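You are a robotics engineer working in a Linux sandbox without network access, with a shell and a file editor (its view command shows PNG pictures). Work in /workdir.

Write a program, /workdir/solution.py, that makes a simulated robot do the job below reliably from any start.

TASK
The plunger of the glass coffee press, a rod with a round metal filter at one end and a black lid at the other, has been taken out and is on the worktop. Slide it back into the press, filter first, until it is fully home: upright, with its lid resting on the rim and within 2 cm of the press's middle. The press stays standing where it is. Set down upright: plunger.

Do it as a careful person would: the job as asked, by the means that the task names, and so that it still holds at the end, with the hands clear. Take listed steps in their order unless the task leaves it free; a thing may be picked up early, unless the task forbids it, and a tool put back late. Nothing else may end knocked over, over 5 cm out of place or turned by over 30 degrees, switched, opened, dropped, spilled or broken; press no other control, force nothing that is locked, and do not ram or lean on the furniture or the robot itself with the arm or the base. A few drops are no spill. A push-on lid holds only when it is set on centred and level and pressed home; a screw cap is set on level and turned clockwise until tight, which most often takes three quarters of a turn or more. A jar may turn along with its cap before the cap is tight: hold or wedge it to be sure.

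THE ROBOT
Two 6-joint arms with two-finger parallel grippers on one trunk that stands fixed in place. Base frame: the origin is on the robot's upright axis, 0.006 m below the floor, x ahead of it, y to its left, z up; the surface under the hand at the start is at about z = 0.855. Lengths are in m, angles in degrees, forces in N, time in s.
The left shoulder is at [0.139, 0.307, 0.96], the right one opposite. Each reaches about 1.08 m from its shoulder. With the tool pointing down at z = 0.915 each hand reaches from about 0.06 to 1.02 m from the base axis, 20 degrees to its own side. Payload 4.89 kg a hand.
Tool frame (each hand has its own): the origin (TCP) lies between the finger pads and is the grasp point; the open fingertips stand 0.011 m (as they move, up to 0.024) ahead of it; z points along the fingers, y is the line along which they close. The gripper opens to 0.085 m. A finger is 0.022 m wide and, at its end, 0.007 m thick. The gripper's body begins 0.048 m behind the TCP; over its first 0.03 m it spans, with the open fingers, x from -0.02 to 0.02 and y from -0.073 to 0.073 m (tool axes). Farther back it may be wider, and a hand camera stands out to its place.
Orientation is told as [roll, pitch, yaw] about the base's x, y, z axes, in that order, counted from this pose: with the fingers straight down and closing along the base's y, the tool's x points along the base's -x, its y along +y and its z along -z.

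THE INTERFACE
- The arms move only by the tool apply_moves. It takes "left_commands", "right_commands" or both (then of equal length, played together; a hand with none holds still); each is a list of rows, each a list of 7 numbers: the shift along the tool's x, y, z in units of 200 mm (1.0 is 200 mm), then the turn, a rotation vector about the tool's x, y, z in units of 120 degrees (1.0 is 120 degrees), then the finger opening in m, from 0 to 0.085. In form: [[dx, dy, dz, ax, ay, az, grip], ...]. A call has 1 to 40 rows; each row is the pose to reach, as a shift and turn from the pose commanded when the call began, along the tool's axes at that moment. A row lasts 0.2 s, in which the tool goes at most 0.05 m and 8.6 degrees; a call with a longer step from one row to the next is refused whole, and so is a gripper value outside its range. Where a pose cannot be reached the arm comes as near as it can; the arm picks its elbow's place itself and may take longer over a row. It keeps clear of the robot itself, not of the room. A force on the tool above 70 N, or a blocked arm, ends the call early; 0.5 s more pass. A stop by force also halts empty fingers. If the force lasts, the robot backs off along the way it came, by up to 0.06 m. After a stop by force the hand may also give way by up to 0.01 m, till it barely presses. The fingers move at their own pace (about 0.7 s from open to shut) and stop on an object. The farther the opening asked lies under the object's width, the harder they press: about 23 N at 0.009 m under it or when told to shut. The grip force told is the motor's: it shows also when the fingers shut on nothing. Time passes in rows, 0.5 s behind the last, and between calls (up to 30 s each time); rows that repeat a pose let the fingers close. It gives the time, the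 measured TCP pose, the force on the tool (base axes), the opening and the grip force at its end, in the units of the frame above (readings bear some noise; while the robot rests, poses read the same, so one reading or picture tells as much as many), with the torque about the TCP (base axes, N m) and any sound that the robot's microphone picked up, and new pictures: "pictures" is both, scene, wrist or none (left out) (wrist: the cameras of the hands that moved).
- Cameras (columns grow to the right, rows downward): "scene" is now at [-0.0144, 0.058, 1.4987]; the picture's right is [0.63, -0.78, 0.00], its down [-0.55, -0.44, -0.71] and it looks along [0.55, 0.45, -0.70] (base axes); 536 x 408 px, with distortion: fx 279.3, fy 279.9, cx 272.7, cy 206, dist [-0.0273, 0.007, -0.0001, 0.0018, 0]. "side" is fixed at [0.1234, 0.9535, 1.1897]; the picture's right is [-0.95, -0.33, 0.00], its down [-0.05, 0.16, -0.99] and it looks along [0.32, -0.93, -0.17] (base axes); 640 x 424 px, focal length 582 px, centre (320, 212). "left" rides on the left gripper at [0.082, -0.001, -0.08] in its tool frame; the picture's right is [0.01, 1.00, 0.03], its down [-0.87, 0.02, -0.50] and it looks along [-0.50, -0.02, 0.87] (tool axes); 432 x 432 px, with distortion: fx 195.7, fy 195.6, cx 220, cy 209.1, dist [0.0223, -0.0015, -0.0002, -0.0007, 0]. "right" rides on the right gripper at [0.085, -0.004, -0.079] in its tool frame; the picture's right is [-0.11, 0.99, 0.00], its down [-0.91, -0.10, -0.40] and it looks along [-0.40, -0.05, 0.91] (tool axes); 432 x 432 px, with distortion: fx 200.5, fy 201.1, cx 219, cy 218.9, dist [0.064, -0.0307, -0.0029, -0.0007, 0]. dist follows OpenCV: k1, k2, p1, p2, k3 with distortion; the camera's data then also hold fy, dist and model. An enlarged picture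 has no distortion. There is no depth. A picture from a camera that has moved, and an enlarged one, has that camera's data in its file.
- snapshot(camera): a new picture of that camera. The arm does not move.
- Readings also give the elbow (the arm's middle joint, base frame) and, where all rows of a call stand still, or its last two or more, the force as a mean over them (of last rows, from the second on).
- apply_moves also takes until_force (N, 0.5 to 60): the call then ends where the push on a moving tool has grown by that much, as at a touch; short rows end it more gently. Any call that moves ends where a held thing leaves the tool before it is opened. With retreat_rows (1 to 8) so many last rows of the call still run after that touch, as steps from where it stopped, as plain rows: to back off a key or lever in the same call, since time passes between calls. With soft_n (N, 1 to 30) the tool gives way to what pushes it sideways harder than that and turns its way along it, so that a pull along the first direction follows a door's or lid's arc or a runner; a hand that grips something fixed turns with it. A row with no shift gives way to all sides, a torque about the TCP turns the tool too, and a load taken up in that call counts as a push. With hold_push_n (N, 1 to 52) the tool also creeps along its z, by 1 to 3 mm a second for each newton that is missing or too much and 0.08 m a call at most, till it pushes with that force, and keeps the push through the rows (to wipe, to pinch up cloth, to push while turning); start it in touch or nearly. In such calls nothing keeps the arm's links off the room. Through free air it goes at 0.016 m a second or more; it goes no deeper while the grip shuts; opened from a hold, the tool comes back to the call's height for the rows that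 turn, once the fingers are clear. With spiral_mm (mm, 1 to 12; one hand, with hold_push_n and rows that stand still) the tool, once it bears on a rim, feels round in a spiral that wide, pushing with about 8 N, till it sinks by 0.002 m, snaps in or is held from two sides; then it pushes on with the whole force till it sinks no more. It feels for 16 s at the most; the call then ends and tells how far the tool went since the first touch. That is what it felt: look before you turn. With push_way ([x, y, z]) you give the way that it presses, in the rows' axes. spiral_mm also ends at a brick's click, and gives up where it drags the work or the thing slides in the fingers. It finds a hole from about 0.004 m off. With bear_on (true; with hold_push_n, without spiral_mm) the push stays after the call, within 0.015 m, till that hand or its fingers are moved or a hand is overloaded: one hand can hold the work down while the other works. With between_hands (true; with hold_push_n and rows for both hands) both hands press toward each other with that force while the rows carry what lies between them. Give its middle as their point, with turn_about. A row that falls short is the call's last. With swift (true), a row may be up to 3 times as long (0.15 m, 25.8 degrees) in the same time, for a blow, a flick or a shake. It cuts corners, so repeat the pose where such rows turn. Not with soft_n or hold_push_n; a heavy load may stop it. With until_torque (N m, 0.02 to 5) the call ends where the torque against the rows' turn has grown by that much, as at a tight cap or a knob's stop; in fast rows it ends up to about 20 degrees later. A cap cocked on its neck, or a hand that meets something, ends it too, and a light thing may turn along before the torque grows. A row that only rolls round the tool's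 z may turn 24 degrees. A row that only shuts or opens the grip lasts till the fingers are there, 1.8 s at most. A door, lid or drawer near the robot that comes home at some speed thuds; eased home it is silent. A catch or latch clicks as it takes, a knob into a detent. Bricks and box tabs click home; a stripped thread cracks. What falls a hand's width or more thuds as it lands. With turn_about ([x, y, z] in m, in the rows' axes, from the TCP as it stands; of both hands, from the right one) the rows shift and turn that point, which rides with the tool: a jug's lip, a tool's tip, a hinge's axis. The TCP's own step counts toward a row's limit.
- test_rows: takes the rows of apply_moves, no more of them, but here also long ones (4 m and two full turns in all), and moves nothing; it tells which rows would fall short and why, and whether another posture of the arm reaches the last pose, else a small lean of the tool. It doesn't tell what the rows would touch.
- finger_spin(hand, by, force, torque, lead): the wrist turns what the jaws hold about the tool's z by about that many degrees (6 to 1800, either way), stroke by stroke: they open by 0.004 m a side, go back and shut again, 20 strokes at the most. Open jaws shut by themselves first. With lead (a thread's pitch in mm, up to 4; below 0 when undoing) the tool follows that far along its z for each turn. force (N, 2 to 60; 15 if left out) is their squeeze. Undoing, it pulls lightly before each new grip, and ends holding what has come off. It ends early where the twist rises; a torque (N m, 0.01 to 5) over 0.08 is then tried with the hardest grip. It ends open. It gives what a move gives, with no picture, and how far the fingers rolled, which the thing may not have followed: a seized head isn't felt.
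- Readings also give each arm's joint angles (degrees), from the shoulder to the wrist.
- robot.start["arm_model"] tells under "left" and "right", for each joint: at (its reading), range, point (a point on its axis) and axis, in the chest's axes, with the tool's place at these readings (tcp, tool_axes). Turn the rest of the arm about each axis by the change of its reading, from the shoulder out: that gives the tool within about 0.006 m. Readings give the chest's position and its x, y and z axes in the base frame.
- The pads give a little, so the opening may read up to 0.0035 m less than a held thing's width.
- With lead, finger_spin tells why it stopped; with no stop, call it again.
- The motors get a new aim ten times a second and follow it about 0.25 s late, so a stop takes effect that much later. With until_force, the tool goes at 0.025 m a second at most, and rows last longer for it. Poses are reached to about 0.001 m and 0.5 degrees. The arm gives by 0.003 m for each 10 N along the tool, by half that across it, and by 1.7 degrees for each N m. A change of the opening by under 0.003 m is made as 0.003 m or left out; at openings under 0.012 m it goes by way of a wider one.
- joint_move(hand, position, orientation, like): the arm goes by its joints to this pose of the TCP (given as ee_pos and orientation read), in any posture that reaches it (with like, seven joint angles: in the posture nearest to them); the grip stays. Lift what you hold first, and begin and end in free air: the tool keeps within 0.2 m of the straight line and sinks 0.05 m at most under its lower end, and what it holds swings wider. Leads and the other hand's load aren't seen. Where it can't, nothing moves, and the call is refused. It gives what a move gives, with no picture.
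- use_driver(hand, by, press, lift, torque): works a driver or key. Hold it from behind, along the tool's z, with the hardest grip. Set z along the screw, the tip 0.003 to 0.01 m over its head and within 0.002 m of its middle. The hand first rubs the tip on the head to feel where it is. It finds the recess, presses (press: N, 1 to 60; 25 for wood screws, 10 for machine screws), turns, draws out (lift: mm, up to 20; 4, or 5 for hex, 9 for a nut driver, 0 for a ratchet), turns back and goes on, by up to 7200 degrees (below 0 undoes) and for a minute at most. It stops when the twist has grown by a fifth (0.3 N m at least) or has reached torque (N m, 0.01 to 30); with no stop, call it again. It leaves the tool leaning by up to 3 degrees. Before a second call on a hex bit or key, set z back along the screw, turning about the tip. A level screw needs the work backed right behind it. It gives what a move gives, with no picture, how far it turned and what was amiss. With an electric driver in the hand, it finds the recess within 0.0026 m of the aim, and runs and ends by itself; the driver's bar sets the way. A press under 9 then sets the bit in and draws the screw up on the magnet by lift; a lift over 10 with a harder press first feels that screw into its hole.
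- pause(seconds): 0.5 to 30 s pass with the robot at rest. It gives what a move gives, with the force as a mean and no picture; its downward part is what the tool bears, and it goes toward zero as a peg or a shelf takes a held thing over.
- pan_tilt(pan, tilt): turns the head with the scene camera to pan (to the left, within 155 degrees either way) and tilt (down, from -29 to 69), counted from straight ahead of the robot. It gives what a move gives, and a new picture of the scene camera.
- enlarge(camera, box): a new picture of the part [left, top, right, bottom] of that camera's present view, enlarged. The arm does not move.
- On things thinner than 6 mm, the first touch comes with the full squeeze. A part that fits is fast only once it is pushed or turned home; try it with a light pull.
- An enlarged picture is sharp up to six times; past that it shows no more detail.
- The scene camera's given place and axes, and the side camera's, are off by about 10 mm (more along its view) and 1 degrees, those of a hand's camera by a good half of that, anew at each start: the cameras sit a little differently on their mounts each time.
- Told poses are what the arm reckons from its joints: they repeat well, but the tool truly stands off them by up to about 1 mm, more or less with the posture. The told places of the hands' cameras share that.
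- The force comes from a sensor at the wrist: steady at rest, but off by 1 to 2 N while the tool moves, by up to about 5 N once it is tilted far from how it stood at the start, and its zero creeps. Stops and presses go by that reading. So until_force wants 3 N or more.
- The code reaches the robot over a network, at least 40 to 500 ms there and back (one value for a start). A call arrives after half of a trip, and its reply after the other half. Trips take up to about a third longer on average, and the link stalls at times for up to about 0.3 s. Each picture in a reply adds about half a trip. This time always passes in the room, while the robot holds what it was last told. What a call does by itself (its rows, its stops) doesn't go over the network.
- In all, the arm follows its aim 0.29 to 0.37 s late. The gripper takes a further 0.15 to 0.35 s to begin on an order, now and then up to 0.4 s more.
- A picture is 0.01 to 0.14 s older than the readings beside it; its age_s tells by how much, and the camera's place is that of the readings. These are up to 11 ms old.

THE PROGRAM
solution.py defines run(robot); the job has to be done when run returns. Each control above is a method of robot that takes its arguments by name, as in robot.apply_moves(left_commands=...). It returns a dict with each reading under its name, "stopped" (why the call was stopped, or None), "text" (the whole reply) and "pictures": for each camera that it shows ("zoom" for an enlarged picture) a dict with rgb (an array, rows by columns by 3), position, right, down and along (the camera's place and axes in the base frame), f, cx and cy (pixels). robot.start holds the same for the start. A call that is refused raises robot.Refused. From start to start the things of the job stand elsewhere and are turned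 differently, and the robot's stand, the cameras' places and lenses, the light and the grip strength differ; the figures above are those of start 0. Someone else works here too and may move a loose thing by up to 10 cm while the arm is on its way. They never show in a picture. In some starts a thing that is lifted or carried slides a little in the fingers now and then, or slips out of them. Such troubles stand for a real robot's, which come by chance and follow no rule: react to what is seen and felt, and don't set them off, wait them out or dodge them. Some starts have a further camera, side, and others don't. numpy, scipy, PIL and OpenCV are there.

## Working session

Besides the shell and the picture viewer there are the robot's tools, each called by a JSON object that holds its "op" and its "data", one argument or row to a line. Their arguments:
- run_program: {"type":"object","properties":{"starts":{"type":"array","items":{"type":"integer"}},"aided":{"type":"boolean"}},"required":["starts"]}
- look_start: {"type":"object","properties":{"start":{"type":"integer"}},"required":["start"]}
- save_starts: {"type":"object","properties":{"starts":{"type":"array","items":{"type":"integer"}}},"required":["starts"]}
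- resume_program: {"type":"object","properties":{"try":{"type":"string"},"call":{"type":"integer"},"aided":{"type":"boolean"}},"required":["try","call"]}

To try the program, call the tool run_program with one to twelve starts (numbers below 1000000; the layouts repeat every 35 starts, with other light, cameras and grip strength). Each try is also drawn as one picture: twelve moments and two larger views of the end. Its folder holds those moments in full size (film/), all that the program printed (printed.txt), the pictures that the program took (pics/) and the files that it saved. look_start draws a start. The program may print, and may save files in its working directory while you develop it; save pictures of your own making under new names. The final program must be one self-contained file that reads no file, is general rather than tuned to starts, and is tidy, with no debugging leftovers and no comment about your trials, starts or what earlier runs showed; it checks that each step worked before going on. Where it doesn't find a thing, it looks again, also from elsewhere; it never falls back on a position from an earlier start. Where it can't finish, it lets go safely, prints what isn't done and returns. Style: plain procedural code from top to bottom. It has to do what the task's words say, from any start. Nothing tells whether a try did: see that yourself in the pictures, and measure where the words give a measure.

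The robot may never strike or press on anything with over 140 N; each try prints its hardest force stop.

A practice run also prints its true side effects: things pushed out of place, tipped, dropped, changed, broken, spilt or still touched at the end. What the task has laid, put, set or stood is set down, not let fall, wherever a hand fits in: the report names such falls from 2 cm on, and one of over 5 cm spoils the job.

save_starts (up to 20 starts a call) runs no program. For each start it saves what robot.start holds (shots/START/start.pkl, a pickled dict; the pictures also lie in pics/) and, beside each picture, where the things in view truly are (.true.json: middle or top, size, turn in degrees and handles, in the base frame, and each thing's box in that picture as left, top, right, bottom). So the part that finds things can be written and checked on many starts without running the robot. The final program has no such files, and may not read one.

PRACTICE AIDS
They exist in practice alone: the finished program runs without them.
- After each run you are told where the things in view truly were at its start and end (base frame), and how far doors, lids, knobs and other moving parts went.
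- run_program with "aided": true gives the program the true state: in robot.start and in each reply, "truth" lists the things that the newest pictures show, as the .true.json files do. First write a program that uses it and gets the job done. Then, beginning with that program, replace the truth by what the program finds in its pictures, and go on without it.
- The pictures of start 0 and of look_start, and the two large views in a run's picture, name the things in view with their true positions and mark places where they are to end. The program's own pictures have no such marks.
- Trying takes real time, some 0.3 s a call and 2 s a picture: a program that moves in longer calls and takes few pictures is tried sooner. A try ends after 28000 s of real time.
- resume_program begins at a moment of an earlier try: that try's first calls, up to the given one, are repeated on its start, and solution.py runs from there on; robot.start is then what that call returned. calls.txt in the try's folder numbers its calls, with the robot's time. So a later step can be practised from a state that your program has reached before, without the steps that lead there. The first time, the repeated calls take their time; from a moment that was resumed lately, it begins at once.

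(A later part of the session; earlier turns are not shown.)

```bash
cd /workdir/dev && wc -l core.py && sed -n 1,420p core.py
```

```text
930 core.py
"""Slide the plunger back into the coffee press.

Both things are solids of revolution, so they are found and measured by fitting their outlines to
the edges in the pictures of the head camera and of both hand cameras. The same fits calibrate the
cameras against each other. One hand takes the plunger by its knob (standing it up first if it
lies), centres it over the press and lowers it by touch, while the other hand watches.

A thing's pose is (foot, axis): the middle of its underside and the unit vector along its length.
A tool's pose is (position, axes). All that is known so far is kept in the dict `world`.
"""
import cv2
import numpy as np
from scipy.optimize import least_squares
from scipy.spatial import cKDTree
from scipy.spatial.transform import Rotation

UP = np.array([0.0, 0.0, 1.0])
TOOL_DOWN = np.diag([-1.0, 1.0, -1.0])
HANDS = ("left", "right")
CAMERAS = ("scene", "left", "right")

# Convex parts as (radius, height) profiles in mm at nominal size; the true size is measured.
LID_TOP = {
    "lid": [(45.2, 142), (45.2, 152), (39.4, 155.7), (3, 159)],
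    "knob": [(2.6, 169), (13.7, 175.7), (14.4, 186.6), (12.2, 188.5)],
}
LID = {"plug": [(40.7, 127), (40.7, 142)], **LID_TOP}
STEEL = {"filter_low": [(40.2, 0)], "filter_high": [(40.2, 6.5)], "rod": [(1.8, 7), (1.8, 127)]}
PLUNGER = {**LID, **STEEL}
PRESS = {
    "base": [(44, 0.5), (46, 2.6), (46.2, 46.2)],
    "glass": [(45, 46), (43.3, 161)],
    "band": [(45.7, 118.8), (45.7, 137)],
    "hole_low": [(42.7, 117.7)],
    "hole_high": [(43.5, 139)],
    "rim": [(42.6, 160.5)],
}
FILTER_RADIUS, LID_RADIUS = 0.040, 0.0452
PLUG_HEIGHT, FLANGE_HEIGHT, RIM_HEIGHT = 0.127, 0.1415, 0.161

# Where the plunger can be held. The knob sits ahead of the TCP to keep the fingertips off the lid.
KNOB = {"height": 0.181, "ahead": 0.006, "opening": 0.062, "width": (0.022, 0.036)}
ROD = {"height": 0.075, "ahead": 0.002, "opening": 0.035, "width": (0.0015, 0.009)}

# Layout of the calibration vector: each camera's shift and turn on its mount, each thing's
# scale across and along its axis, and the height of the worktop.
MOUNT = {"scene": slice(0, 6), "left": slice(6, 12), "right": slice(12, 18)}
SCALE = {"plunger": slice(18, 20), "press": slice(20, 22)}
WORKTOP = 22

FAIR_FIT, GOOD_FIT = 0.45, 0.6  # shares of an outline that a picture bears out

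STANDOFF = 0.08
WATCH_HEIGHT, TRAVEL_HEIGHT = 0.47, 0.33  # of the TCP over the worktop
CARRY_GAP = 0.035  # between the filter and the rim
CLUTTER_HEIGHT = 0.25  # assumed for things whose tops cannot be told
SHOULDER_SWING = -36  # farther outward, the housing of the shoulder can meet the worktop's edge
TOPPLED = 30  # degrees from upright
TOUCH = 4.0
TRIES = 8


class Setback(Exception):
    """A step did not work; the message says which."""


# ---------------------------------------------------------------- geometry

def unit(v):
    return v / np.maximum(np.linalg.norm(v, axis=-1, keepdims=True), 1e-12)


def turn(rotvec):
    return cv2.Rodrigues(np.asarray(rotvec, float))[0]


def turn_between(a, b):
    """The shortest turn that takes the unit vector a to b."""
    return turn(unit(np.cross(a, b)) * np.arccos(np.clip(a @ b, -1, 1)))


def rotvec_of(matrix):
    return Rotation.from_matrix(matrix).as_rotvec()


def tilt_of(axis):
    return np.degrees(np.arccos(np.clip(axis[2], -1, 1)))


def heading_of(v):
    return np.degrees(np.arctan2(v[1], v[0]))


def direction(heading, tilt):
    return Rotation.from_euler("yz", [tilt, heading], degrees=True).apply(UP)


def tool_axes(heading, lean, roll=0):
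    """Fingers down, then rolled about themselves and leant so that they point along heading."""
    return Rotation.from_euler("zyz", [roll, -lean, heading], degrees=True).as_matrix() @ TOOL_DOWN


def steps_along(poses, step):
    """The tool poses on the way from the first pose through the others, at most step apart."""
    out = []
    for (p0, axes0), (p1, axes1) in zip(poses, poses[1:]):
        rotvec = rotvec_of(axes0.T @ axes1)
        count = int(max(np.linalg.norm(p1 - p0) / step, np.linalg.norm(rotvec) / np.radians(7))) + 1
        out += [(p0 + t * (p1 - p0), axes0 @ turn(t * rotvec)) for t in np.arange(1, count + 1) / count]
    return out


def point_on(world, kind, height, pose=None):
    """The point on a thing's axis at this nominal height."""
    foot, axis = pose or world[kind]
    return foot + axis * height * world["calibration"][SCALE[kind]][1]


def from_rim(world, height, pose=None):
    """From the middle of the press's rim to the point of the plunger's axis at this height."""
    return point_on(world, "plunger", height, pose) - point_on(world, "press", RIM_HEIGHT)


def in_press(world, pose=None):
    offset = from_rim(world, 0, pose)
    return offset[2] < -0.008 and np.linalg.norm(offset[:2]) < 0.03


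def fallen_pose(world):
    """Where to look first for a plunger that has left the fingers: straight below."""
    offset = from_rim(world, FLANGE_HEIGHT)
    if np.linalg.norm(offset[:2]) < 0.03:
        return world["plunger"][0] - offset, UP
    return np.append(world["plunger"][0][:2], world["calibration"][WORKTOP]), UP


def is_home(world):
    offset = from_rim(world, FLANGE_HEIGHT)
    return abs(offset[2]) < 0.003 and np.linalg.norm(offset[:2]) < 0.006


# ---------------------------------------------------------------- cameras

def told_camera(picture):
    axes = np.column_stack([picture["right"], picture["down"], picture["along"]])
    return {"eye": np.array(picture["position"], float), "axes": turn(rotvec_of(axes)),
            "f": picture["f"], "centre": np.array([picture["cx"], picture["cy"]]) - 0.5}


def corrected(camera, mount):
    return dict(camera, eye=camera["eye"] + camera["axes"] @ mount[:3], axes=camera["axes"] @ turn(mount[3:]))


def project(camera, points):
    local = (points - camera["eye"]) @ camera["axes"]
    return local[..., :2] / np.maximum(local[..., 2:], 0.02) * camera["f"] + camera["centre"]


def pixels_per_metre(camera, points):
    return camera["f"] / np.maximum((points - camera["eye"]) @ camera["axes"][:, 2], 0.02)


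def camera_now(world, name):
    camera = world["cameras"][name]
    if name in HANDS:
        position, axes = tool_pose(world, name)
        camera = dict(camera, eye=position + axes @ camera["eye"], axes=axes @ camera["axes"])
    return corrected(camera, world["calibration"][MOUNT[name]])


def picture_size(world, name):
    return np.array(world["robot"].start["pictures"][name]["rgb"].shape[1::-1])


def take_picture(world, name, low, high):
    """An undistorted picture of this box of the view: its told camera, its true one and its pixels."""
    picture = world["robot"].enlarge(camera=name, box=[int(v) for v in (*low, *high)])["pictures"]["zoom"]
    told = told_camera(picture)
    return told, corrected(told, world["calibration"][MOUNT[name]]), np.asarray(picture["rgb"], np.float32)


# ---------------------------------------------------------------- outlines and edges

def place(body, pose, scale):
    """Body points (an offset from the axis, then a height) as points of the base frame."""
    foot, axis = pose
    radial = body[:, :3] - np.outer(body[:, :3] @ axis, axis)
    return foot + scale[0] * radial + scale[1] * body[:, 3:] * axis


def outward(sides):
    return unit(np.column_stack([sides[:, 1], -sides[:, 0]]))


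def beyond(hull, pixels):
    """How far each pixel lies outside a convex polygon."""
    normals = outward(np.roll(hull, -1, 0) - hull)
    return (pixels @ normals.T - (hull * normals).sum(1)).max(1)


def silhouette(profile, camera, pose, scale):
    """The corners of a convex part's outline, as body points and as pixels."""
    across = unit(np.cross(pose[1], np.eye(3)[np.argmin(abs(pose[1]))]))
    angles = np.linspace(0, 2 * np.pi, 64, endpoint=False)
    ring = np.outer(np.cos(angles), across) + np.outer(np.sin(angles), np.cross(pose[1], across))
    body = np.vstack([np.column_stack([ring * r, np.full(len(ring), h)]) for r, h in profile]) / 1000
    pixels = project(camera, place(body, pose, scale))
    corners = cv2.convexHull(pixels.astype(np.float32), returnPoints=False)[:, 0]
    return body[corners], pixels[corners]


def outline(shape, camera, pose, scale, spacing=0.003):
    """Points on the visible edges of a thing: body point, pixel, normal (dark to light) and part."""
    hulls = {part: silhouette(profile, camera, pose, scale) for part, profile in shape.items()}
    eye_height = 1000 * (camera["eye"] - pose[0]) @ pose[1]
    remoteness = {part: max(profile[0][1] - eye_height, eye_height - profile[-1][1]) for part, profile in shape.items()}
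    columns = []
    for part, (corners, hull) in hulls.items():
        millimetre = 0.001 * pixels_per_metre(camera, place(corners, pose, scale)).max()
        sides = np.roll(hull, -1, 0) - hull
        run_up = np.append(0, np.cumsum(np.linalg.norm(sides, axis=1) + 1e-9))
        stops = np.arange(0, run_up[-1], 1000 * spacing * millimetre)
        side = np.searchsorted(run_up[:-1], stops, side="right") - 1
        share = ((stops - run_up[side]) / np.diff(run_up)[side])[:, None]
        body = corners[side] * (1 - share) + np.roll(corners, -1, 0)[side] * share
        pixels, normals = project(camera, place(body, pose, scale)), outward(sides[side])

        seen, covers = np.full(len(body), part != "glass"), list(camera.get("covers", []))
        if part == "base":
            covers.append(hulls["glass"][1])
        elif part in ("hole_low", "hole_high"):
            seen = beyond(hulls["hole_low" if part == "hole_high" else "hole_high"][1], pixels) < -2 * millimetre
            normals = -normals
        elif part not in PRESS:
            covers += [hulls[other][1] for other in shape
                       if other != part and (remoteness[other] < remoteness[part] or {part, other} <= set(LID))]
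        for cover in covers:
            seen &= beyond(cover, pixels) > millimetre
        columns.append((body[seen], pixels[seen], normals[seen], np.full(seen.sum(), part)))
    return dict(zip(("body", "pixel", "normal", "part"), map(np.concatenate, zip(*columns))))


def edge_maps(image):
    """How clear an edge there is near each pixel: 16 maps by its direction, then 8 for either sign."""
    level = np.log(cv2.GaussianBlur(image.mean(2), (0, 0), 0.6) + 15)
    gx, gy = cv2.Sobel(level, cv2.CV_32F, 1, 0) / 8, cv2.Sobel(level, cv2.CV_32F, 0, 1) / 8
    slope = np.hypot(gx, gy) + 1e-6
    along = [(gx * np.cos(a) + gy * np.sin(a)) / slope for a in np.arange(16) * np.pi / 8]
    maps = [np.clip((c - 0.8) / 0.15, 0, 1) * np.clip((slope - 0.02) / 0.1, 0, 1) for c in along]
    maps += [np.clip((abs(c) - 0.8) / 0.15, 0, 1) * np.clip((slope - 0.01) / 0.025, 0, 1) for c in along[:8]]
    maps = np.array([cv2.blur(cv2.dilate(np.float32(m), np.ones((3, 3))), (3, 3)) for m in maps])
    maps[:, [0, -1]] = maps[:, :, [0, -1]] = 0
    return maps


def best_shift(maps, line, reach):
    """The score and the shift in pixels at which an outline lies best on the edges."""
    sector = np.round(np.arctan2(line["normal"][:, 1], line["normal"][:, 0]) * 8 / np.pi).astype(int)
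    layer = np.where(np.isin(line["part"], [*STEEL, "rim"]), 16 + sector % 8, sector % 16)
    shifts = np.arange(-int(reach), int(reach) + 1)
    pixels = np.round(line["pixel"]).astype(int)
    cols = np.clip(pixels[:, :1] + shifts, 0, maps.shape[2] - 1)
    rows = np.clip(pixels[:, 1:] + shifts, 0, maps.shape[1] - 1)
    weights = np.where(np.isin(line["part"], [*STEEL]), 0.4, 1.0)
    scores = np.tensordot(weights, maps[layer[:, None, None], rows[:, :, None], cols[:, None, :]], 1)
    row, col = np.unravel_index(scores.argmax(), scores.shape)
    return scores[row, col] / max(weights.sum(), 1), shifts[[col, row]]


def nearest_edges(image, line, reach):
    """For each outline point: how far along its normal the picture's edge lies, and how clear (0 to 1)."""
    span = np.arange(-reach - 2, reach + 2.1, 0.5)
    grid = line["pixel"][:, None] + line["normal"][:, None] * span[:, None]
    sideways = outward(line["normal"])[:, None]
    colours = np.mean([cv2.remap(image, np.float32(grid + s * sideways), None, cv2.INTER_LINEAR,
                                 borderMode=cv2.BORDER_REPLICATE) for s in range(-2, 3)], 0)
    grey = colours.mean(2)
    change = colours[:, 5:-1] - colours[:, 1:-5]
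    response = change.mean(2)
    steel, rim = np.isin(line["part"], [*STEEL]), line["part"] == "rim"
    response[steel] = np.sqrt((change[steel] ** 2).mean(2))  # steel may be darker or lighter
    response[rim] = (grey[:, 6:] + grey[:, :-6] - 2 * grey[:, 3:-3])[rim]  # the rim is a dark line
    response /= grey.mean(1, keepdims=True) + 15

    span, before, middle, after = span[4:-4], response[:, :-2], response[:, 1:-1], response[:, 2:]
    peaks = np.where((middle > before) & (middle >= after), np.clip(middle, 0, 0.4), 0)
    best = np.arange(len(peaks)), (np.sqrt(peaks) * np.exp(-0.5 * (span / reach) ** 2)).argmax(1)
    bend = np.minimum(before[best] - 2 * middle[best] + after[best], -1e-6)
    offsets = span[best[1]] + 0.25 * np.clip((before[best] - after[best]) / bend, -1, 1)
    in_view = ((line["pixel"] > 3) & (line["pixel"] < np.array(image.shape[1::-1]) - 4)).all(1)
    return offsets, in_view * np.clip((peaks[best] - 0.02) / 0.06, 0, 1)


def nudged(pose, change):
    return pose[0] + change[:3], unit(pose[1] + change[3:])


def misfit(line, camera, pose, scale):
    """How many pixels the thing's edges lie off those that were found in the picture."""
    return ((project(camera, place(line["body"], pose, scale)) - line["edge"]) * line["normal"]).sum(1)


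def fit_outline(shape, camera, image, pose, scale):
    """Pull an outline onto the edges: gives the share that is borne out, the pose and those points."""
    for reach in (12, 9, 6, 4, 3, 2.5):
        line = outline(shape, camera, pose, scale)
        if not 30 < len(line["part"]) < 3000:
            return 0, pose, line
        offsets, clarity = nearest_edges(image, line, reach)
        line["edge"] = line["pixel"] + line["normal"] * offsets[:, None]
        line["weight"] = clarity * np.where(line["part"] == "rod", 0.5, 1)

        def residuals(change):
            return np.append(line["weight"] * misfit(line, camera, nudged(pose, change), scale), 10 * change)

        fit = least_squares(residuals, np.zeros(6), loss="cauchy", f_scale=reach / 5, x_scale=0.01, max_nfev=8)
        pose = nudged(pose, fit.x)
    good = (abs(misfit(line, camera, pose, scale)) < 1.2) & (clarity > 0.25)
    steel = np.isin(line["part"], [*STEEL])
    share = min(good[group].mean() for group in (steel, ~steel) if group.any())
    return share, pose, {key: column[good] for key, column in line.items()}


# ---------------------------------------------------------------- finding and measuring

def lid_lightness(camera, image, pose, scale):
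    """The share of the lid's area that is too light to be black plastic."""
    mask = np.zeros(image.shape[:2], np.uint8)
    cv2.fillConvexPoly(mask, np.int32(silhouette(LID["lid"], camera, pose, scale)[1]), 1)
    grey = image.mean(2)
    return np.mean(grey[mask > 0] > 0.65 * np.percentile(grey, 85)) if mask.any() else 1.0


def plausible(world, kind, camera, image, pose, guess):
    """Whether a fitted outline can be the thing: the empty press and the plunger resemble each other."""
    if np.linalg.norm(point_on(world, kind, PLUG_HEIGHT, pose) - point_on(world, kind, PLUG_HEIGHT, guess)) > 0.15:
        return False
    if kind == "press":
        return tilt_of(pose[1]) < 6
    if in_press(world, guess) and from_rim(world, FLANGE_HEIGHT, pose)[2] < -0.012:
        return False
    return bool(world["holder"]) or lid_lightness(camera, image, pose, world["calibration"][SCALE[kind]]) < 0.25


def clear_parts(world, kind, pose):
    """The parts of a thing that are not behind the glass."""
    if kind == "press":
        return PRESS
    if not in_press(world, pose):
        return PLUNGER
    return LID if from_rim(world, PLUG_HEIGHT, pose)[2] > -0.005 else LID_TOP


def sight(world, name, kind, guess):
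    """Look closely with one camera for a thing near a guessed pose; None if it is not seen there."""
    shape = clear_parts(world, kind, guess)
    scale = world["calibration"][SCALE[kind]]
    camera, size = camera_now(world, name), picture_size(world, name)
    ends = np.array([point_on(world, kind, h, guess) for h in (0.12 if shape in (LID, LID_TOP) else 0, 0.16)])
    pixels, border = project(camera, ends), 0.08 * pixels_per_metre(camera, ends)[:, None]
    if (pixels < 0).any() or (pixels > size).any():
        return None
    low, high = np.maximum((pixels - border).min(0), 0), np.minimum((pixels + border).max(0), size)
    told, camera, image = take_picture(world, name, low, high)
    if kind == "press" and "plunger" in world and (world["holder"] or in_press(world)):
        camera["covers"] = [silhouette(profile, camera, world["plunger"], scale)[1]
                            for profile in (LID if in_press(world) else PLUNGER).values()]

    density = pixels_per_metre(camera, ends.mean(0))
    shrink = min(1.0, 400 / density)
    small = dict(camera, f=camera["f"] * shrink, centre=(camera["centre"] + 0.5) * shrink - 0.5,
                 covers=[cover * shrink for cover in camera.get("covers", [])])
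    maps = edge_maps(cv2.resize(image, None, fx=shrink, fy=shrink, interpolation=cv2.INTER_AREA))
    image = cv2.GaussianBlur(image, (0, 0), 0.8)

    def slid_onto_edges(lean):
        axis = turn_between(UP, guess[1]) @ lean
        foot = guess[0] + PLUG_HEIGHT * (guess[1] - axis)
        score, shift = best_shift(maps, outline(shape, small, (foot, axis), scale, 0.006), 0.04 * density * shrink)
        return score, (foot + camera["axes"][:, :2] @ shift / (density * shrink), axis)

    starts = [guess, slid_onto_edges(UP)[1]]
    if shape is PLUNGER:
        leans = [direction(heading, tilt) for tilt in (8, 16, 25) for heading in range(0, 360, 30)]
        starts.append(max(map(slid_onto_edges, leans), key=lambda trial: trial[0])[1])
    fits = [fit_outline(shape, camera, image, start, scale) for start in starts]
    fits = [fit for fit in fits if fit[0] > FAIR_FIT and plausible(world, kind, camera, image, fit[1], guess)]
    if not fits:
        return None
    share, pose, line = max(fits, key=lambda fit: fit[0])
    return {"name": name, "told": told, "pose": pose, "line": line, "share": share}


def reconcile(world, kind, sightings):
    """Fit one pose, and the calibration, to the sightings; keep both if the sightings agree."""
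    prior, start = world["calibration"], sightings[0]["pose"]
    whiten = np.linalg.inv(np.linalg.cholesky(world["covariance"]))
    weights = [s["line"]["weight"] / 0.0015 / pixels_per_metre(s["told"], place(s["line"]["body"], start, (1, 1)))
               for s in sightings]

    def errors(x):
        calibration, pose = prior + x[6:], nudged(start, x[:6])
        known = [whiten @ x[6:], x[3:6]]
        if kind == "press":
            known += [pose[1][:2] / 0.002, [(pose[0][2] - calibration[WORKTOP]) / 0.0002]]
        return [np.concatenate(known)] + [
            w * misfit(s["line"], corrected(s["told"], calibration[MOUNT[s["name"]]]), pose, calibration[SCALE[kind]])
            for s, w in zip(sightings, weights)]

    fit = least_squares(lambda x: np.concatenate(errors(x)), np.zeros(6 + len(prior)), x_scale=0.05, max_nfev=6)
    surprise, *misfits = errors(fit.x)
    if surprise @ surprise > 40 or max(np.sqrt(np.mean(m ** 2)) for m in misfits) > 0.5:
        return False
    foot, axis = nudged(start, fit.x[:6])
    world[kind] = foot, UP if kind == "press" else axis
    world["calibration"] = prior + fit.x[6:]
    world["covariance"] = np.linalg.inv(fit.jac.T @ fit.jac)[6:, 6:]
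    return True
```

```bash
cd /workdir/dev && sed -n 420,900p core.py
```

```text
def measure(world, kind, found=None):
    """Measure a thing near its last pose, or near a sighting; gives the number of cameras that agree."""
    guess = found["pose"] if found else world[kind]
    sightings = [found if found and found["name"] == name else sight(world, name, kind, guess) for name in CAMERAS]
    sightings = sorted(filter(None, sightings), key=lambda s: -s["share"])
    if not sightings or len(sightings) == 1 and sightings[0]["share"] < GOOD_FIT:
        return 0
    groups = [sightings]
    if len(sightings) == 3:
        groups += [sightings[:2], sightings[::2], sightings[1:]]
    return next((len(group) for group in groups if reconcile(world, kind, group)), 0)


def likely_poses(world, kind, camera, maps, axes):
    """The few poses on the worktop, with one of these axes, whose outlines fit a whole view best."""
    shape = PRESS if kind == "press" else PLUNGER
    scale, worktop = world["calibration"][SCALE[kind]], world["calibration"][WORKTOP]
    doubt = np.sqrt(world["covariance"][WORKTOP, WORKTOP])
    levels = [worktop] if doubt < 0.02 else [worktop - doubt, worktop, worktop + doubt]
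    cells = [np.array([x, y, z]) for x in np.arange(0.15, 1.2, 0.11) for y in np.arange(-0.77, 0.8, 0.11) for z in levels]
    trials = []
    for axis in axes:
        lift = FILTER_RADIUS * np.linalg.norm(axis[:2]) + 0.09 * axis[2]
        for cell in cells:
            middle = cell + lift * UP
            pixel, density = project(camera, middle), pixels_per_metre(camera, middle)
            if (pixel < 0).any() or (pixel > maps.shape[:0:-1]).any() or density > camera["f"] / 0.2:
                continue
            line = outline(shape, camera, (middle - 0.09 * axis, axis), scale, 0.008)
            score, shift = best_shift(maps, line, 0.07 * density)
            ray = camera["axes"] @ np.append((pixel + shift - camera["centre"]) / camera["f"], 1)
            if ray[2] < -0.1:
                trials.append((score, camera["eye"] + ray * (middle[2] - camera["eye"][2]) / ray[2] - 0.09 * axis, axis))
    poses = []
    for score, foot, axis in sorted(trials, key=lambda trial: -trial[0]):
        if score > 0.4 and len(poses) < 3 and all(
                np.linalg.norm(project(camera, foot) - project(camera, other)) > 12 for other, _ in poses):
            poses.append((foot, axis))
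    return poses


def search(world, kind):
    """Look for a thing all over the worktop, with one camera after the other."""
    lying, propped = ([direction(heading, tilt) for heading in range(0, 360, 15)] for tilt in (88, 52))
    for name in CAMERAS:
        _, camera, image = take_picture(world, name, (0, 0), picture_size(world, name))
        maps = edge_maps(image)
        for axes in [[UP]] if kind == "press" else [[UP], lying, propped]:
            for guess in likely_poses(world, kind, camera, maps, axes):
                found = sight(world, name, kind, guess)
                if found and found["share"] > GOOD_FIT and measure(world, kind, found):
                    return True
    return False


def locate(world, kind):
    """With empty hands: find a thing where it was last, else anywhere, else from other viewpoints."""
    if kind in world and measure(world, kind) or search(world, kind):
        return
    for x, y in ((0.5, 0), (0.45, 0.3), (0.45, -0.3), (0.85, 0)):
        watch(world, [np.array([x, y + side, world["calibration"][WORKTOP]]) for side in (-0.1, 0.1)])
        if search(world, kind):
            return
    raise Setback(f"the {kind} is nowhere to be seen on the worktop")


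def lookup(table, pixels):
    cols, rows = np.moveaxis(np.round(pixels).astype(int), -1, 0)
    inside = (cols >= 0) & (rows >= 0) & (cols < table.shape[1]) & (rows < table.shape[0])
    return table[rows * inside, cols * inside] * inside


def bare_worktop(world, camera, image):
    """The pixels of a whole view that belong to the plain area round the press."""
    level = np.log(cv2.GaussianBlur(image, (0, 0), 1.0) + 25)
    slope = np.hypot(cv2.Sobel(level, cv2.CV_32F, 1, 0), cv2.Sobel(level, cv2.CV_32F, 0, 1)).max(2) / 8
    _, areas = cv2.connectedComponents(cv2.erode(np.uint8(slope < 0.03), np.ones((5, 5))), connectivity=4)
    ring = [radius * direction(heading, 90) for radius in (0.08, 0.13, 0.18) for heading in range(0, 360, 15)]
    hits = lookup(areas, project(camera, world["press"][0] + ring))
    return cv2.dilate(np.uint8((areas > 0) & (areas == np.bincount(hits, hits > 0).argmax())), np.ones((7, 7)))


def map_worktop(world):
    """Points where something other than the plunger may stand, and places where nothing can be laid."""
    heights = world["calibration"][WORKTOP] + np.arange(0, CLUTTER_HEIGHT, 0.03)
    grid = np.stack(np.meshgrid(np.arange(0, 1.3, 0.015), np.arange(-0.8, 0.8, 0.015), heights, indexing="ij"), -1)
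    shaft = np.array([point_on(world, "plunger", height) for height in np.linspace(0, 0.16, 9)])
    empty = cKDTree(shaft[:, :2]).query(grid[..., :2])[0] < LID_RADIUS + 0.005
    for name in CAMERAS:
        _, camera, image = take_picture(world, name, (0, 0), picture_size(world, name))
        empty |= lookup(bare_worktop(world, camera, image), project(camera, grid)) > 0
    empty = np.logical_or.accumulate(empty, axis=2)
    free = empty[:, :, 2]  # what seems lower than this is a shadow
    behind_front_edge = np.logical_or.accumulate(free, axis=0)
    return cKDTree(grid[~empty & (behind_front_edge & ~free)[..., None]]), cKDTree(grid[~free, 0, :2])


# ---------------------------------------------------------------- moving the arms

def tool_pose(world, hand):
    reading = world["reading"]
    axes = Rotation.from_euler("xyz", reading[hand + "_orientation"], degrees=True).as_matrix() @ TOOL_DOWN
    return np.array(reading[hand + "_ee_pos"], float), axes


def arm_chain(world, hand, angles):
    """The points of the joints and of the TCP, the joints' axes and the tool's axes at these angles."""
    model = world["robot"].start["arm_model"][hand]
    axes, shift = np.transpose(world["reading"]["chest axes"]), np.array(world["reading"]["chest position"])
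    points, hinges = [], []
    for point, hinge, angle in zip(np.array(model["point"]), np.array(model["axis"]), angles - model["at"]):
        points.append(shift + axes @ point)
        hinges.append(axes @ hinge)
        axes = axes @ turn(hinge * np.radians(angle))
        shift = points[-1] - axes @ point
    return np.array(points + [shift + axes @ model["tcp"]]), np.array(hinges), axes @ np.transpose(model["tool_axes"])


def link_points(points):
    return np.vstack([np.linspace(a, b, 5) for a, b in zip(points[2:], points[3:])])


def strain(world, hand, path, clutter=None):
    """How awkward a path of the tool is: 0 if easy, over 1 if close to clutter, infinite if impossible."""
    other = HANDS[hand == "left"]
    other_arm = link_points(arm_chain(world, other, np.array(world["reading"][other + "_joint angles"]))[0])
    angles, worst = np.array(world["reading"][hand + "_joint angles"], float), 0
    limits = np.array(world["robot"].start["arm_model"][hand]["range"])
    limits[0, 0] = min(SHOULDER_SWING, angles[0] - 5)
    for position, axes in steps_along([tool_pose(world, hand)] + path, 0.04):
        for _ in range(3):
            points, hinges, now = arm_chain(world, hand, angles)
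            jacobian = np.hstack([np.cross(hinges, points[-1] - points[:-1]), 0.3 * hinges]).T
            error = np.append(position - points[-1], 0.3 * rotvec_of(axes @ now.T))
            angles += np.degrees(np.linalg.solve(jacobian.T @ jacobian + 1e-5 * np.eye(7), jacobian.T @ error))
        leeway = np.minimum(angles - limits[:, 0], limits[:, 1] - angles)[limits[:, 1] > limits[:, 0]].min()
        mobility = np.linalg.svd(jacobian, compute_uv=False)[-1]
        gap = np.linalg.norm(link_points(points)[:, None] - other_arm, axis=2).min()
        if np.linalg.norm(error) > 0.002 or leeway < 4 or mobility < 0.03 or gap < 0.14:
            return np.inf
        worst = max(worst, 1 - leeway / 20, 1 - mobility / 0.11, 1 - gap / 0.2)
        if clutter:
            bulk = np.vstack([link_points(points)[:-1], position + axes @ world["cameras"][hand]["eye"]])
            worst = max(worst, 4 * (1 - clutter.query(bulk, distance_upper_bound=0.1)[0].min() / 0.1))
    return worst


def loosen(world, name):
    """A camera that has moved is off its told place in a slightly new way."""
    world["covariance"][MOUNT[name], MOUNT[name]] += np.diag([0.0003] * 3 + [0.0006] * 3) ** 2


def play(world, hand, rows, **options):
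    """Play rows; a held plunger goes along with the tool. Gives why the call stopped, or None."""
    p0, axes0 = tool_pose(world, hand)
    reply = world["robot"].apply_moves(**{hand + "_commands": np.array(rows, float).tolist()}, **options)
    world["reading"].update(reply)
    if world["holder"] == hand:
        p1, axes1 = tool_pose(world, hand)
        foot, axis = world["plunger"]
        world["plunger"] = p1 + axes1 @ axes0.T @ (foot - p0), axes1 @ axes0.T @ axis
        if reply[hand + "_grip_width"] < 0.7 * world["held by"]["width"][0]:
            world["holder"], world["plunger"] = None, fallen_pose(world)
            raise Setback("the plunger slipped out of the fingers")
    return reply["stopped"]


def move(world, hand, path, step=0.035, touch=None):
    """Take the tool along a path. With touch (N), stop at a contact and tell whether there was one."""
    poses = steps_along([tool_pose(world, hand)] + path, step)
    options = {"until_force": touch} if touch else {}
    loosen(world, hand)
    for first in range(0, len(poses), 40):
        p0, axes0 = tool_pose(world, hand)
        rows = [[*(axes0.T @ (p - p0) / 0.2), *(np.degrees(rotvec_of(axes0.T @ axes)) / 120), world["opening"][hand]]
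                for p, axes in poses[first:first + 40]]
        stopped = play(world, hand, rows, **options)
        if stopped and touch:
            return True
        if stopped:
            raise Setback(f"the {hand} hand was {stopped}")
    if np.linalg.norm(tool_pose(world, hand)[0] - path[-1][0]) > 0.01:
        raise Setback(f"the {hand} hand fell short of its aim")
    return False


def set_fingers(world, hand, opening):
    world["opening"][hand] = opening
    play(world, hand, [[0, 0, 0, 0, 0, 0, opening]] * 2)


def park(world, hand, y, target):
    """Take a hand high up, as near to this y as it safely goes, with its camera towards the target."""
    position, axes = tool_pose(world, hand)
    worktop = world["calibration"][WORKTOP]
    raised = np.append(position[:2], max(position[2], worktop + TRAVEL_HEIGHT)), axes
    for inward in np.arange(0, 0.35, 0.05):
        for x in np.clip(target[0] - 0.12, [0.38, 0.5], 0.55):
            post = np.array([x, y - np.sign(y) * inward, worktop + WATCH_HEIGHT])
            sideways = np.array([0, -0.1 if hand == "left" else 0.1, 0])
            aimed = post, tool_axes(heading_of(target - post + sideways), 30)
            for via in ([], [(post, axes)], [unwound(world, hand, post)]):
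                if strain(world, hand, [raised, *via, aimed]) < np.inf:
                    move(world, hand, [raised, *via, aimed])
                    return
    move(world, hand, [raised])


def watch(world, spots):
    """Park the hands on either side of these spots, with all cameras looking at them."""
    middle = np.mean(spots, 0)
    sides = [("left", max(spot[1] for spot in spots) + 0.26), ("right", min(spot[1] for spot in spots) - 0.26)]
    if sides[0][1] < tool_pose(world, "left")[0][1]:
        sides.reverse()
    for hand, y in sides:
        park(world, hand, np.clip(y, -0.45, 0.45), middle)
    gaze = unit(middle + 0.15 * UP - world["cameras"]["scene"]["eye"])
    reply = world["robot"].pan_tilt(pan=float(heading_of(gaze)), tilt=float(min(tilt_of(gaze) - 90, 68)))
    world["cameras"]["scene"] = told_camera(reply["pictures"]["scene"])
    loosen(world, "scene")


def from_shoulder(world, hand, point):
    return point - world["robot"].start["arm_model"][hand]["point"][0] - world["reading"]["chest position"]


def unwound(world, hand, position):
    """The pose at this position with the fingers down and the wrist in the middle of its range."""
    return position, tool_axes(heading_of(from_shoulder(world, hand, position)), 0)


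# ---------------------------------------------------------------- handling the plunger

def grip_pose(world, grip, pose=None, standoff=0.0):
    """The tool's pose for a grip (hand, part, the tool's axes if the plunger were upright)."""
    _, part, upright_axes = grip
    axes = turn_between(UP, (pose or world["plunger"])[1]) @ upright_axes
    return point_on(world, "plunger", part["height"], pose) - (part["ahead"] + standoff) * axes[:, 2], axes


def tool_path(tool, route):
    """The tool's poses that take the plunger from the first pose of a route through the others."""
    (position, axes), (foot, axis) = tool, route[0]
    swings = [turn_between(axis, pose[1]) for pose in route[1:]]
    return [(pose[0] + swing @ (position - foot), swing @ axes) for pose, swing in zip(route[1:], swings)]


def approach(world, grip, pose=None):
    """The path from where the hand is parked to just short of a grip, coming from above."""
    position, axes = grip_pose(world, grip, pose, STANDOFF)
    above = np.append(position[:2], max(position[2], world["calibration"][WORKTOP] + TRAVEL_HEIGHT))
    return [unwound(world, grip[0], tool_pose(world, grip[0])[0]), (above, axes), (position, axes)]


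def best_grip(world, choices, route, clutter=None):
    """Of the choices (dislike, grip): the lowest cost for a route of the plunger, and that grip."""
    best = np.inf, None
    for dislike, grip in sorted(choices, key=lambda choice: choice[0]):
        dislike += 0.4 * sum(other[:2] == grip[:2] and np.allclose(other[2], grip[2], atol=0.2)
                             for other in world["failed grips"])
        if dislike < best[0]:
            tool = grip_pose(world, grip, route[0])
            path = approach(world, grip, route[0]) + [tool] + tool_path(tool, route)
            best = min(best, (dislike + strain(world, grip[0], path, clutter), grip), key=lambda option: option[0])
    return best


def still_there(world, grip, aim, slack):
    """Whether the plunger is where the hand aims. One that lies may be hidden by the hand."""
    seen = measure(world, "plunger") or tilt_of(world["plunger"][1]) > TOPPLED
    return seen and np.linalg.norm(grip_pose(world, grip)[0] - aim) < slack


def take(world, grip):
    """Close the fingers on the plunger, checking on the way that it has not been moved."""
    if not grip:
        raise Setback("neither hand can take the plunger where it has to go")
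    hand, part, _ = grip
    world["opening"][hand], world["held by"] = part["opening"], part
    world["failed grips"].append(grip)  # until it holds
    aim, path = grip_pose(world, grip)[0], approach(world, grip)
    move(world, hand, path[:-1])
    if move(world, hand, path[-1:], step=0.005, touch=TOUCH):
        raise Setback("something is in the hand's way")
    if not still_there(world, grip, aim, 0.02):
        raise Setback("the plunger is no longer where it was")
    move(world, hand, [grip_pose(world, grip, standoff=0.045), grip_pose(world, grip)], step=0.004, touch=TOUCH)
    if still_there(world, grip, tool_pose(world, hand)[0], 0.005):
        set_fingers(world, hand, 0)
        if part["width"][0] < world["reading"][hand + "_grip_width"] < part["width"][1]:
            world["holder"], world["failed grips"] = hand, []
            return
    let_go(world, hand)
    raise Setback("the fingers missed the plunger")


def let_go(world, hand):
    world["holder"] = None
    set_fingers(world, hand, world["held by"]["opening"])
    position, axes = tool_pose(world, hand)
    move(world, hand, [(position - STANDOFF * axes[:, 2], axes)], step=0.015)


def carrying(world, route):
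    """The tool's path that takes the held plunger through these poses."""
    return tool_path(tool_pose(world, world["holder"]), [world["plunger"], *route])


def shift_held(world, offset, step, touch=None):
    position, axes = tool_pose(world, world["holder"])
    return move(world, world["holder"], [(position + offset, axes)], step, touch)


def resting(world, spot, axis):
    """The plunger's pose with this axis and with its filter touching the worktop at this spot."""
    radius = FILTER_RADIUS * world["calibration"][SCALE["plunger"]][0]
    return np.append(spot[:2], world["calibration"][WORKTOP] + radius * np.linalg.norm(axis[:2])), axis


def set_down(world, axis):
    """Line the held plunger up with this axis, lower it till something bears it, and let go."""
    if measure(world, "plunger") and not in_press(world):
        move(world, world["holder"], carrying(world, [(world["plunger"][0], axis)]), step=0.005)
    height = (world["plunger"][0] - resting(world, *world["plunger"])[0])[2]
    if not (height > 0.035 and shift_held(world, (0.03 - height) * UP, 0.005, TOUCH)):
        if not shift_held(world, -0.05 * UP, 0.0015, TOUCH):
            raise Setback("nothing bears the plunger")
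    let_go(world, world["holder"])


def raising(world, pose):
    """The choices of grip, and the route, to raise a lying plunger with its filter just off the worktop."""
    foot, axis = pose
    route = [pose]
    for share in np.linspace(0, 1, 7):
        low, leaning = resting(world, foot + 0.07 * share * axis, direction(heading_of(axis), tilt_of(axis) * (1 - share)))
        route.append((low + 0.008 * UP, leaning))
    return [(abs(lean - 62) / 100 + roll / 600 + abs(aside) / 150, (hand, KNOB, tool_axes(heading_of(axis) + aside, lean, roll)))
            for hand in HANDS for lean in (48, 62, 76) for roll in (0, 180) for aside in (0, -30, 30)], route


def lay_in_the_open(world, clutter, off_limits):
    """Lift a lying plunger by its rod and lay it where there is room to stand it up, if that can be done."""
    foot, axis = world["plunger"]
    heading, high = heading_of(axis), (CLUTTER_HEIGHT + 0.02) * UP
    poses = [resting(world, np.array([x, y]), direction(heading + swing, 87))
             for x in np.arange(0.2, 0.9, 0.05) for y in np.arange(-0.5, 0.5, 0.05) for swing in range(-120, 121, 30)]
    poses.sort(key=lambda pose: 0.1 * np.linalg.norm(pose[0] - foot)
               - off_limits.query(np.linspace(pose[0], pose[0] + 0.22 * pose[1], 6)[:, :2])[0].min())
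    choices = [((lean - 87 + abs(aside)) / 40, (hand, ROD, tool_axes(heading + aside, lean, roll)))
               for hand in HANDS for lean, roll in ((87, 0), (87, 180), (112, 180)) for aside in (0, -30, 30)]
    for goal in poses[:40]:
        route = [(foot, axis), (np.append(foot[:2], goal[0][2]) + high, axis), (goal[0] + high, goal[1]), goal]
        _, grip = best_grip(world, choices, route, clutter)
        if grip and best_grip(world, *raising(world, goal), clutter)[0] < 0.8:
            take(world, grip)
            world["spot"] = world["plunger"]
            move(world, world["holder"], carrying(world, route[1:3]), step=0.015)
            set_down(world, goal[1])
            survey(world)
            return


def stand_up(world):
    """Raise a lying plunger by its knob and set it down upright."""
    clutter, off_limits = map_worktop(world)
    if tilt_of(world["plunger"][1]) > 65 and best_grip(world, *raising(world, world["plunger"]), clutter)[0] > 1:
        lay_in_the_open(world, clutter, off_limits)
    choices, route = raising(world, world["plunger"])
    take(world, best_grip(world, choices, route, clutter)[1])
    world["spot"] = route[-1]
    move(world, world["holder"], carrying(world, route[1:]), step=0.012)
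    set_down(world, UP)


def pick_up(world):
    """Take the upright plunger and, unless it is in the press already, lift it higher than the rim."""
    foot = world["plunger"][0]
    over = point_on(world, "press", RIM_HEIGHT) + CARRY_GAP * UP
    lifted = np.append(foot[:2], over[2])
    way = [] if in_press(world) else [(lifted, UP), (over, UP)]
    choices = []
    for hand in HANDS:
        out = from_shoulder(world, hand, (foot + over) / 2)
        stretch = abs(np.linalg.norm(out) - 0.55)
        choices += [(stretch + lean / 100 + abs(aside) / 200, (hand, KNOB, tool_axes(heading_of(out) + aside, lean)))
                    for lean in (25, 35, 45, 55) for aside in (0, -30, 30)]
    take(world, best_grip(world, choices, [world["plunger"], *way, world["press"]])[1])
    if np.linalg.norm(lifted - over) > 2 * LID_RADIUS:
        world["spot"] = foot, UP
    if way:
        shift_held(world, lifted - foot, 0.015)


def measure_both(world):
    """While the plunger is held: measure the press, wherever it is now, and the plunger in the hand."""
    if not (measure(world, "press") or search(world, "press")):
        raise Setback("the press is out of sight")
    if not (measure(world, "plunger") or measure(world, "plunger")):
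        raise Setback("the plunger cannot be made out in the hand")


def enter_press(world):
    """Bring the filter over the mouth of the press, upright and centred, and lower it into the glass."""
    misses = 0
    for _ in range(12):
        rim, offset = point_on(world, "press", RIM_HEIGHT), from_rim(world, 0)
        gap = CARRY_GAP if np.linalg.norm(offset[:2]) > 0.01 else 0.02
        path = carrying(world, [(rim + np.append(offset[:2], gap), world["plunger"][1]), (rim + gap * UP, UP)])
        if strain(world, world["holder"], path) == np.inf:
            raise Setback("the press is out of reach with this grip")
        move(world, world["holder"], path, step=0.02)
        measure_both(world)
        offset = from_rim(world, 0)
        if np.linalg.norm(offset[:2]) > 0.003 or tilt_of(world["plunger"][1]) > 1.5:
            continue
        aside = 0.002 * direction(120 * misses, 90) if misses > 1 else 0
        shift_held(world, 0.008 * UP - offset + aside, 0.004, TOUCH)
        caught = shift_held(world, -0.025 * UP, 0.002, TOUCH)
        if not caught and measure(world, "plunger") and in_press(world) and tilt_of(world["plunger"][1]) < 4:
            return
        misses += 1
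    raise Setback("the filter does not go into the press")


def push_home(world):
    """Slide the plunger down, centre its lid and lower that onto the rim."""
    gap = from_rim(world, PLUG_HEIGHT)[2]
    if gap > 0.025:
        shift_held(world, 0.02 * UP - from_rim(world, PLUG_HEIGHT), 0.005, 2 * TOUCH)
    measure_both(world)
    for force in (TOUCH, TOUCH, 2 * TOUCH, 3 * TOUCH, 5 * TOUCH):
        if not in_press(world):
            raise Setback("the filter is not in the press")
        offset = from_rim(world, PLUG_HEIGHT)
        shift_held(world, np.append(-offset[:2], max(0.006 - offset[2], 0)), 0.003)
        touched = shift_held(world, -(from_rim(world, FLANGE_HEIGHT)[2] + 0.008) * UP, 0.0015, force)
        measure_both(world)
        if touched and is_home(world):
            return
    raise Setback("the lid does not go down onto the rim")


def put_back(world):
    """Free the hand safely: leave the plunger in the press, or set it down where it was taken from."""
    foot, axis = world["plunger"] if in_press(world) else world.pop("spot", world["plunger"])
    if np.linalg.norm((foot - world["plunger"][0])[:2]) > 0.01:
        shift_held(world, max(CARRY_GAP - from_rim(world, 0)[2], 0) * UP, 0.015)
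        above = np.append(foot[:2], world["plunger"][0][2])
        move(world, world["holder"], carrying(world, [(above, axis)]), step=0.02)
    set_down(world, axis)


# ---------------------------------------------------------------- the job

def new_world(robot):
    spread = [0.012] * 3 + [0.02] * 3 + ([0.006] * 3 + [0.012] * 3) * 2 + [0.006] * 4 + [0.05]
    covariance = np.diag(spread) ** 2
    covariance[18:22, 18:22] += 0.05 ** 2  # the two things are large or small together
    world = {"robot": robot, "reading": dict(robot.start), "opening": dict.fromkeys(HANDS, 0.085),
             "holder": None, "failed grips": [],
             "calibration": np.array([0.0] * 18 + [1.0] * 4 + [0.86]), "covariance": covariance,
             "cameras": {name: told_camera(robot.start["pictures"][name]) for name in CAMERAS}}
    for hand in HANDS:
        position, axes = tool_pose(world, hand)
        camera = world["cameras"][hand]
        camera.update(eye=axes.T @ (camera["eye"] - position), axes=axes.T @ camera["axes"])
    return world


def survey(world):
    """Get the hands free and clear, and see where both things are."""
    if world["holder"]:
        put_back(world)
    for kind in ("press", "plunger"):
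        if kind not in world:
            locate(world, kind)
    watch(world, [world["press"][0], world["plunger"][0]])
    locate(world, "press")
    locate(world, "plunger")
```

```bash
cd /workdir/dev && sed -n 900,1500p core.py
```

```text
    locate(world, "plunger")


def insert(world):
    pick_up(world)
    if not in_press(world):
        enter_press(world)
    push_home(world)
    let_go(world, world["holder"])


def run(robot):
    world, setbacks = new_world(robot), []
    for attempt in range(TRIES + 2):  # the last rounds only clear up and check
        try:
            survey(world)
            if is_home(world):
                print("Done: the plunger is home, with its lid on the rim of the press.")
                return
            if attempt >= TRIES:
                break
            if tilt_of(world["plunger"][1]) > TOPPLED:
                stand_up(world)
            else:
                insert(world)
        except (Setback, robot.Refused) as setback:
            print(f"Setback: {setback}.")
            setbacks.append(str(setback))
            if not world["holder"] and sum("nowhere" in text for text in setbacks) > 1:
                break
    print("Not done: the plunger has not been seen fully home in the press.")
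```

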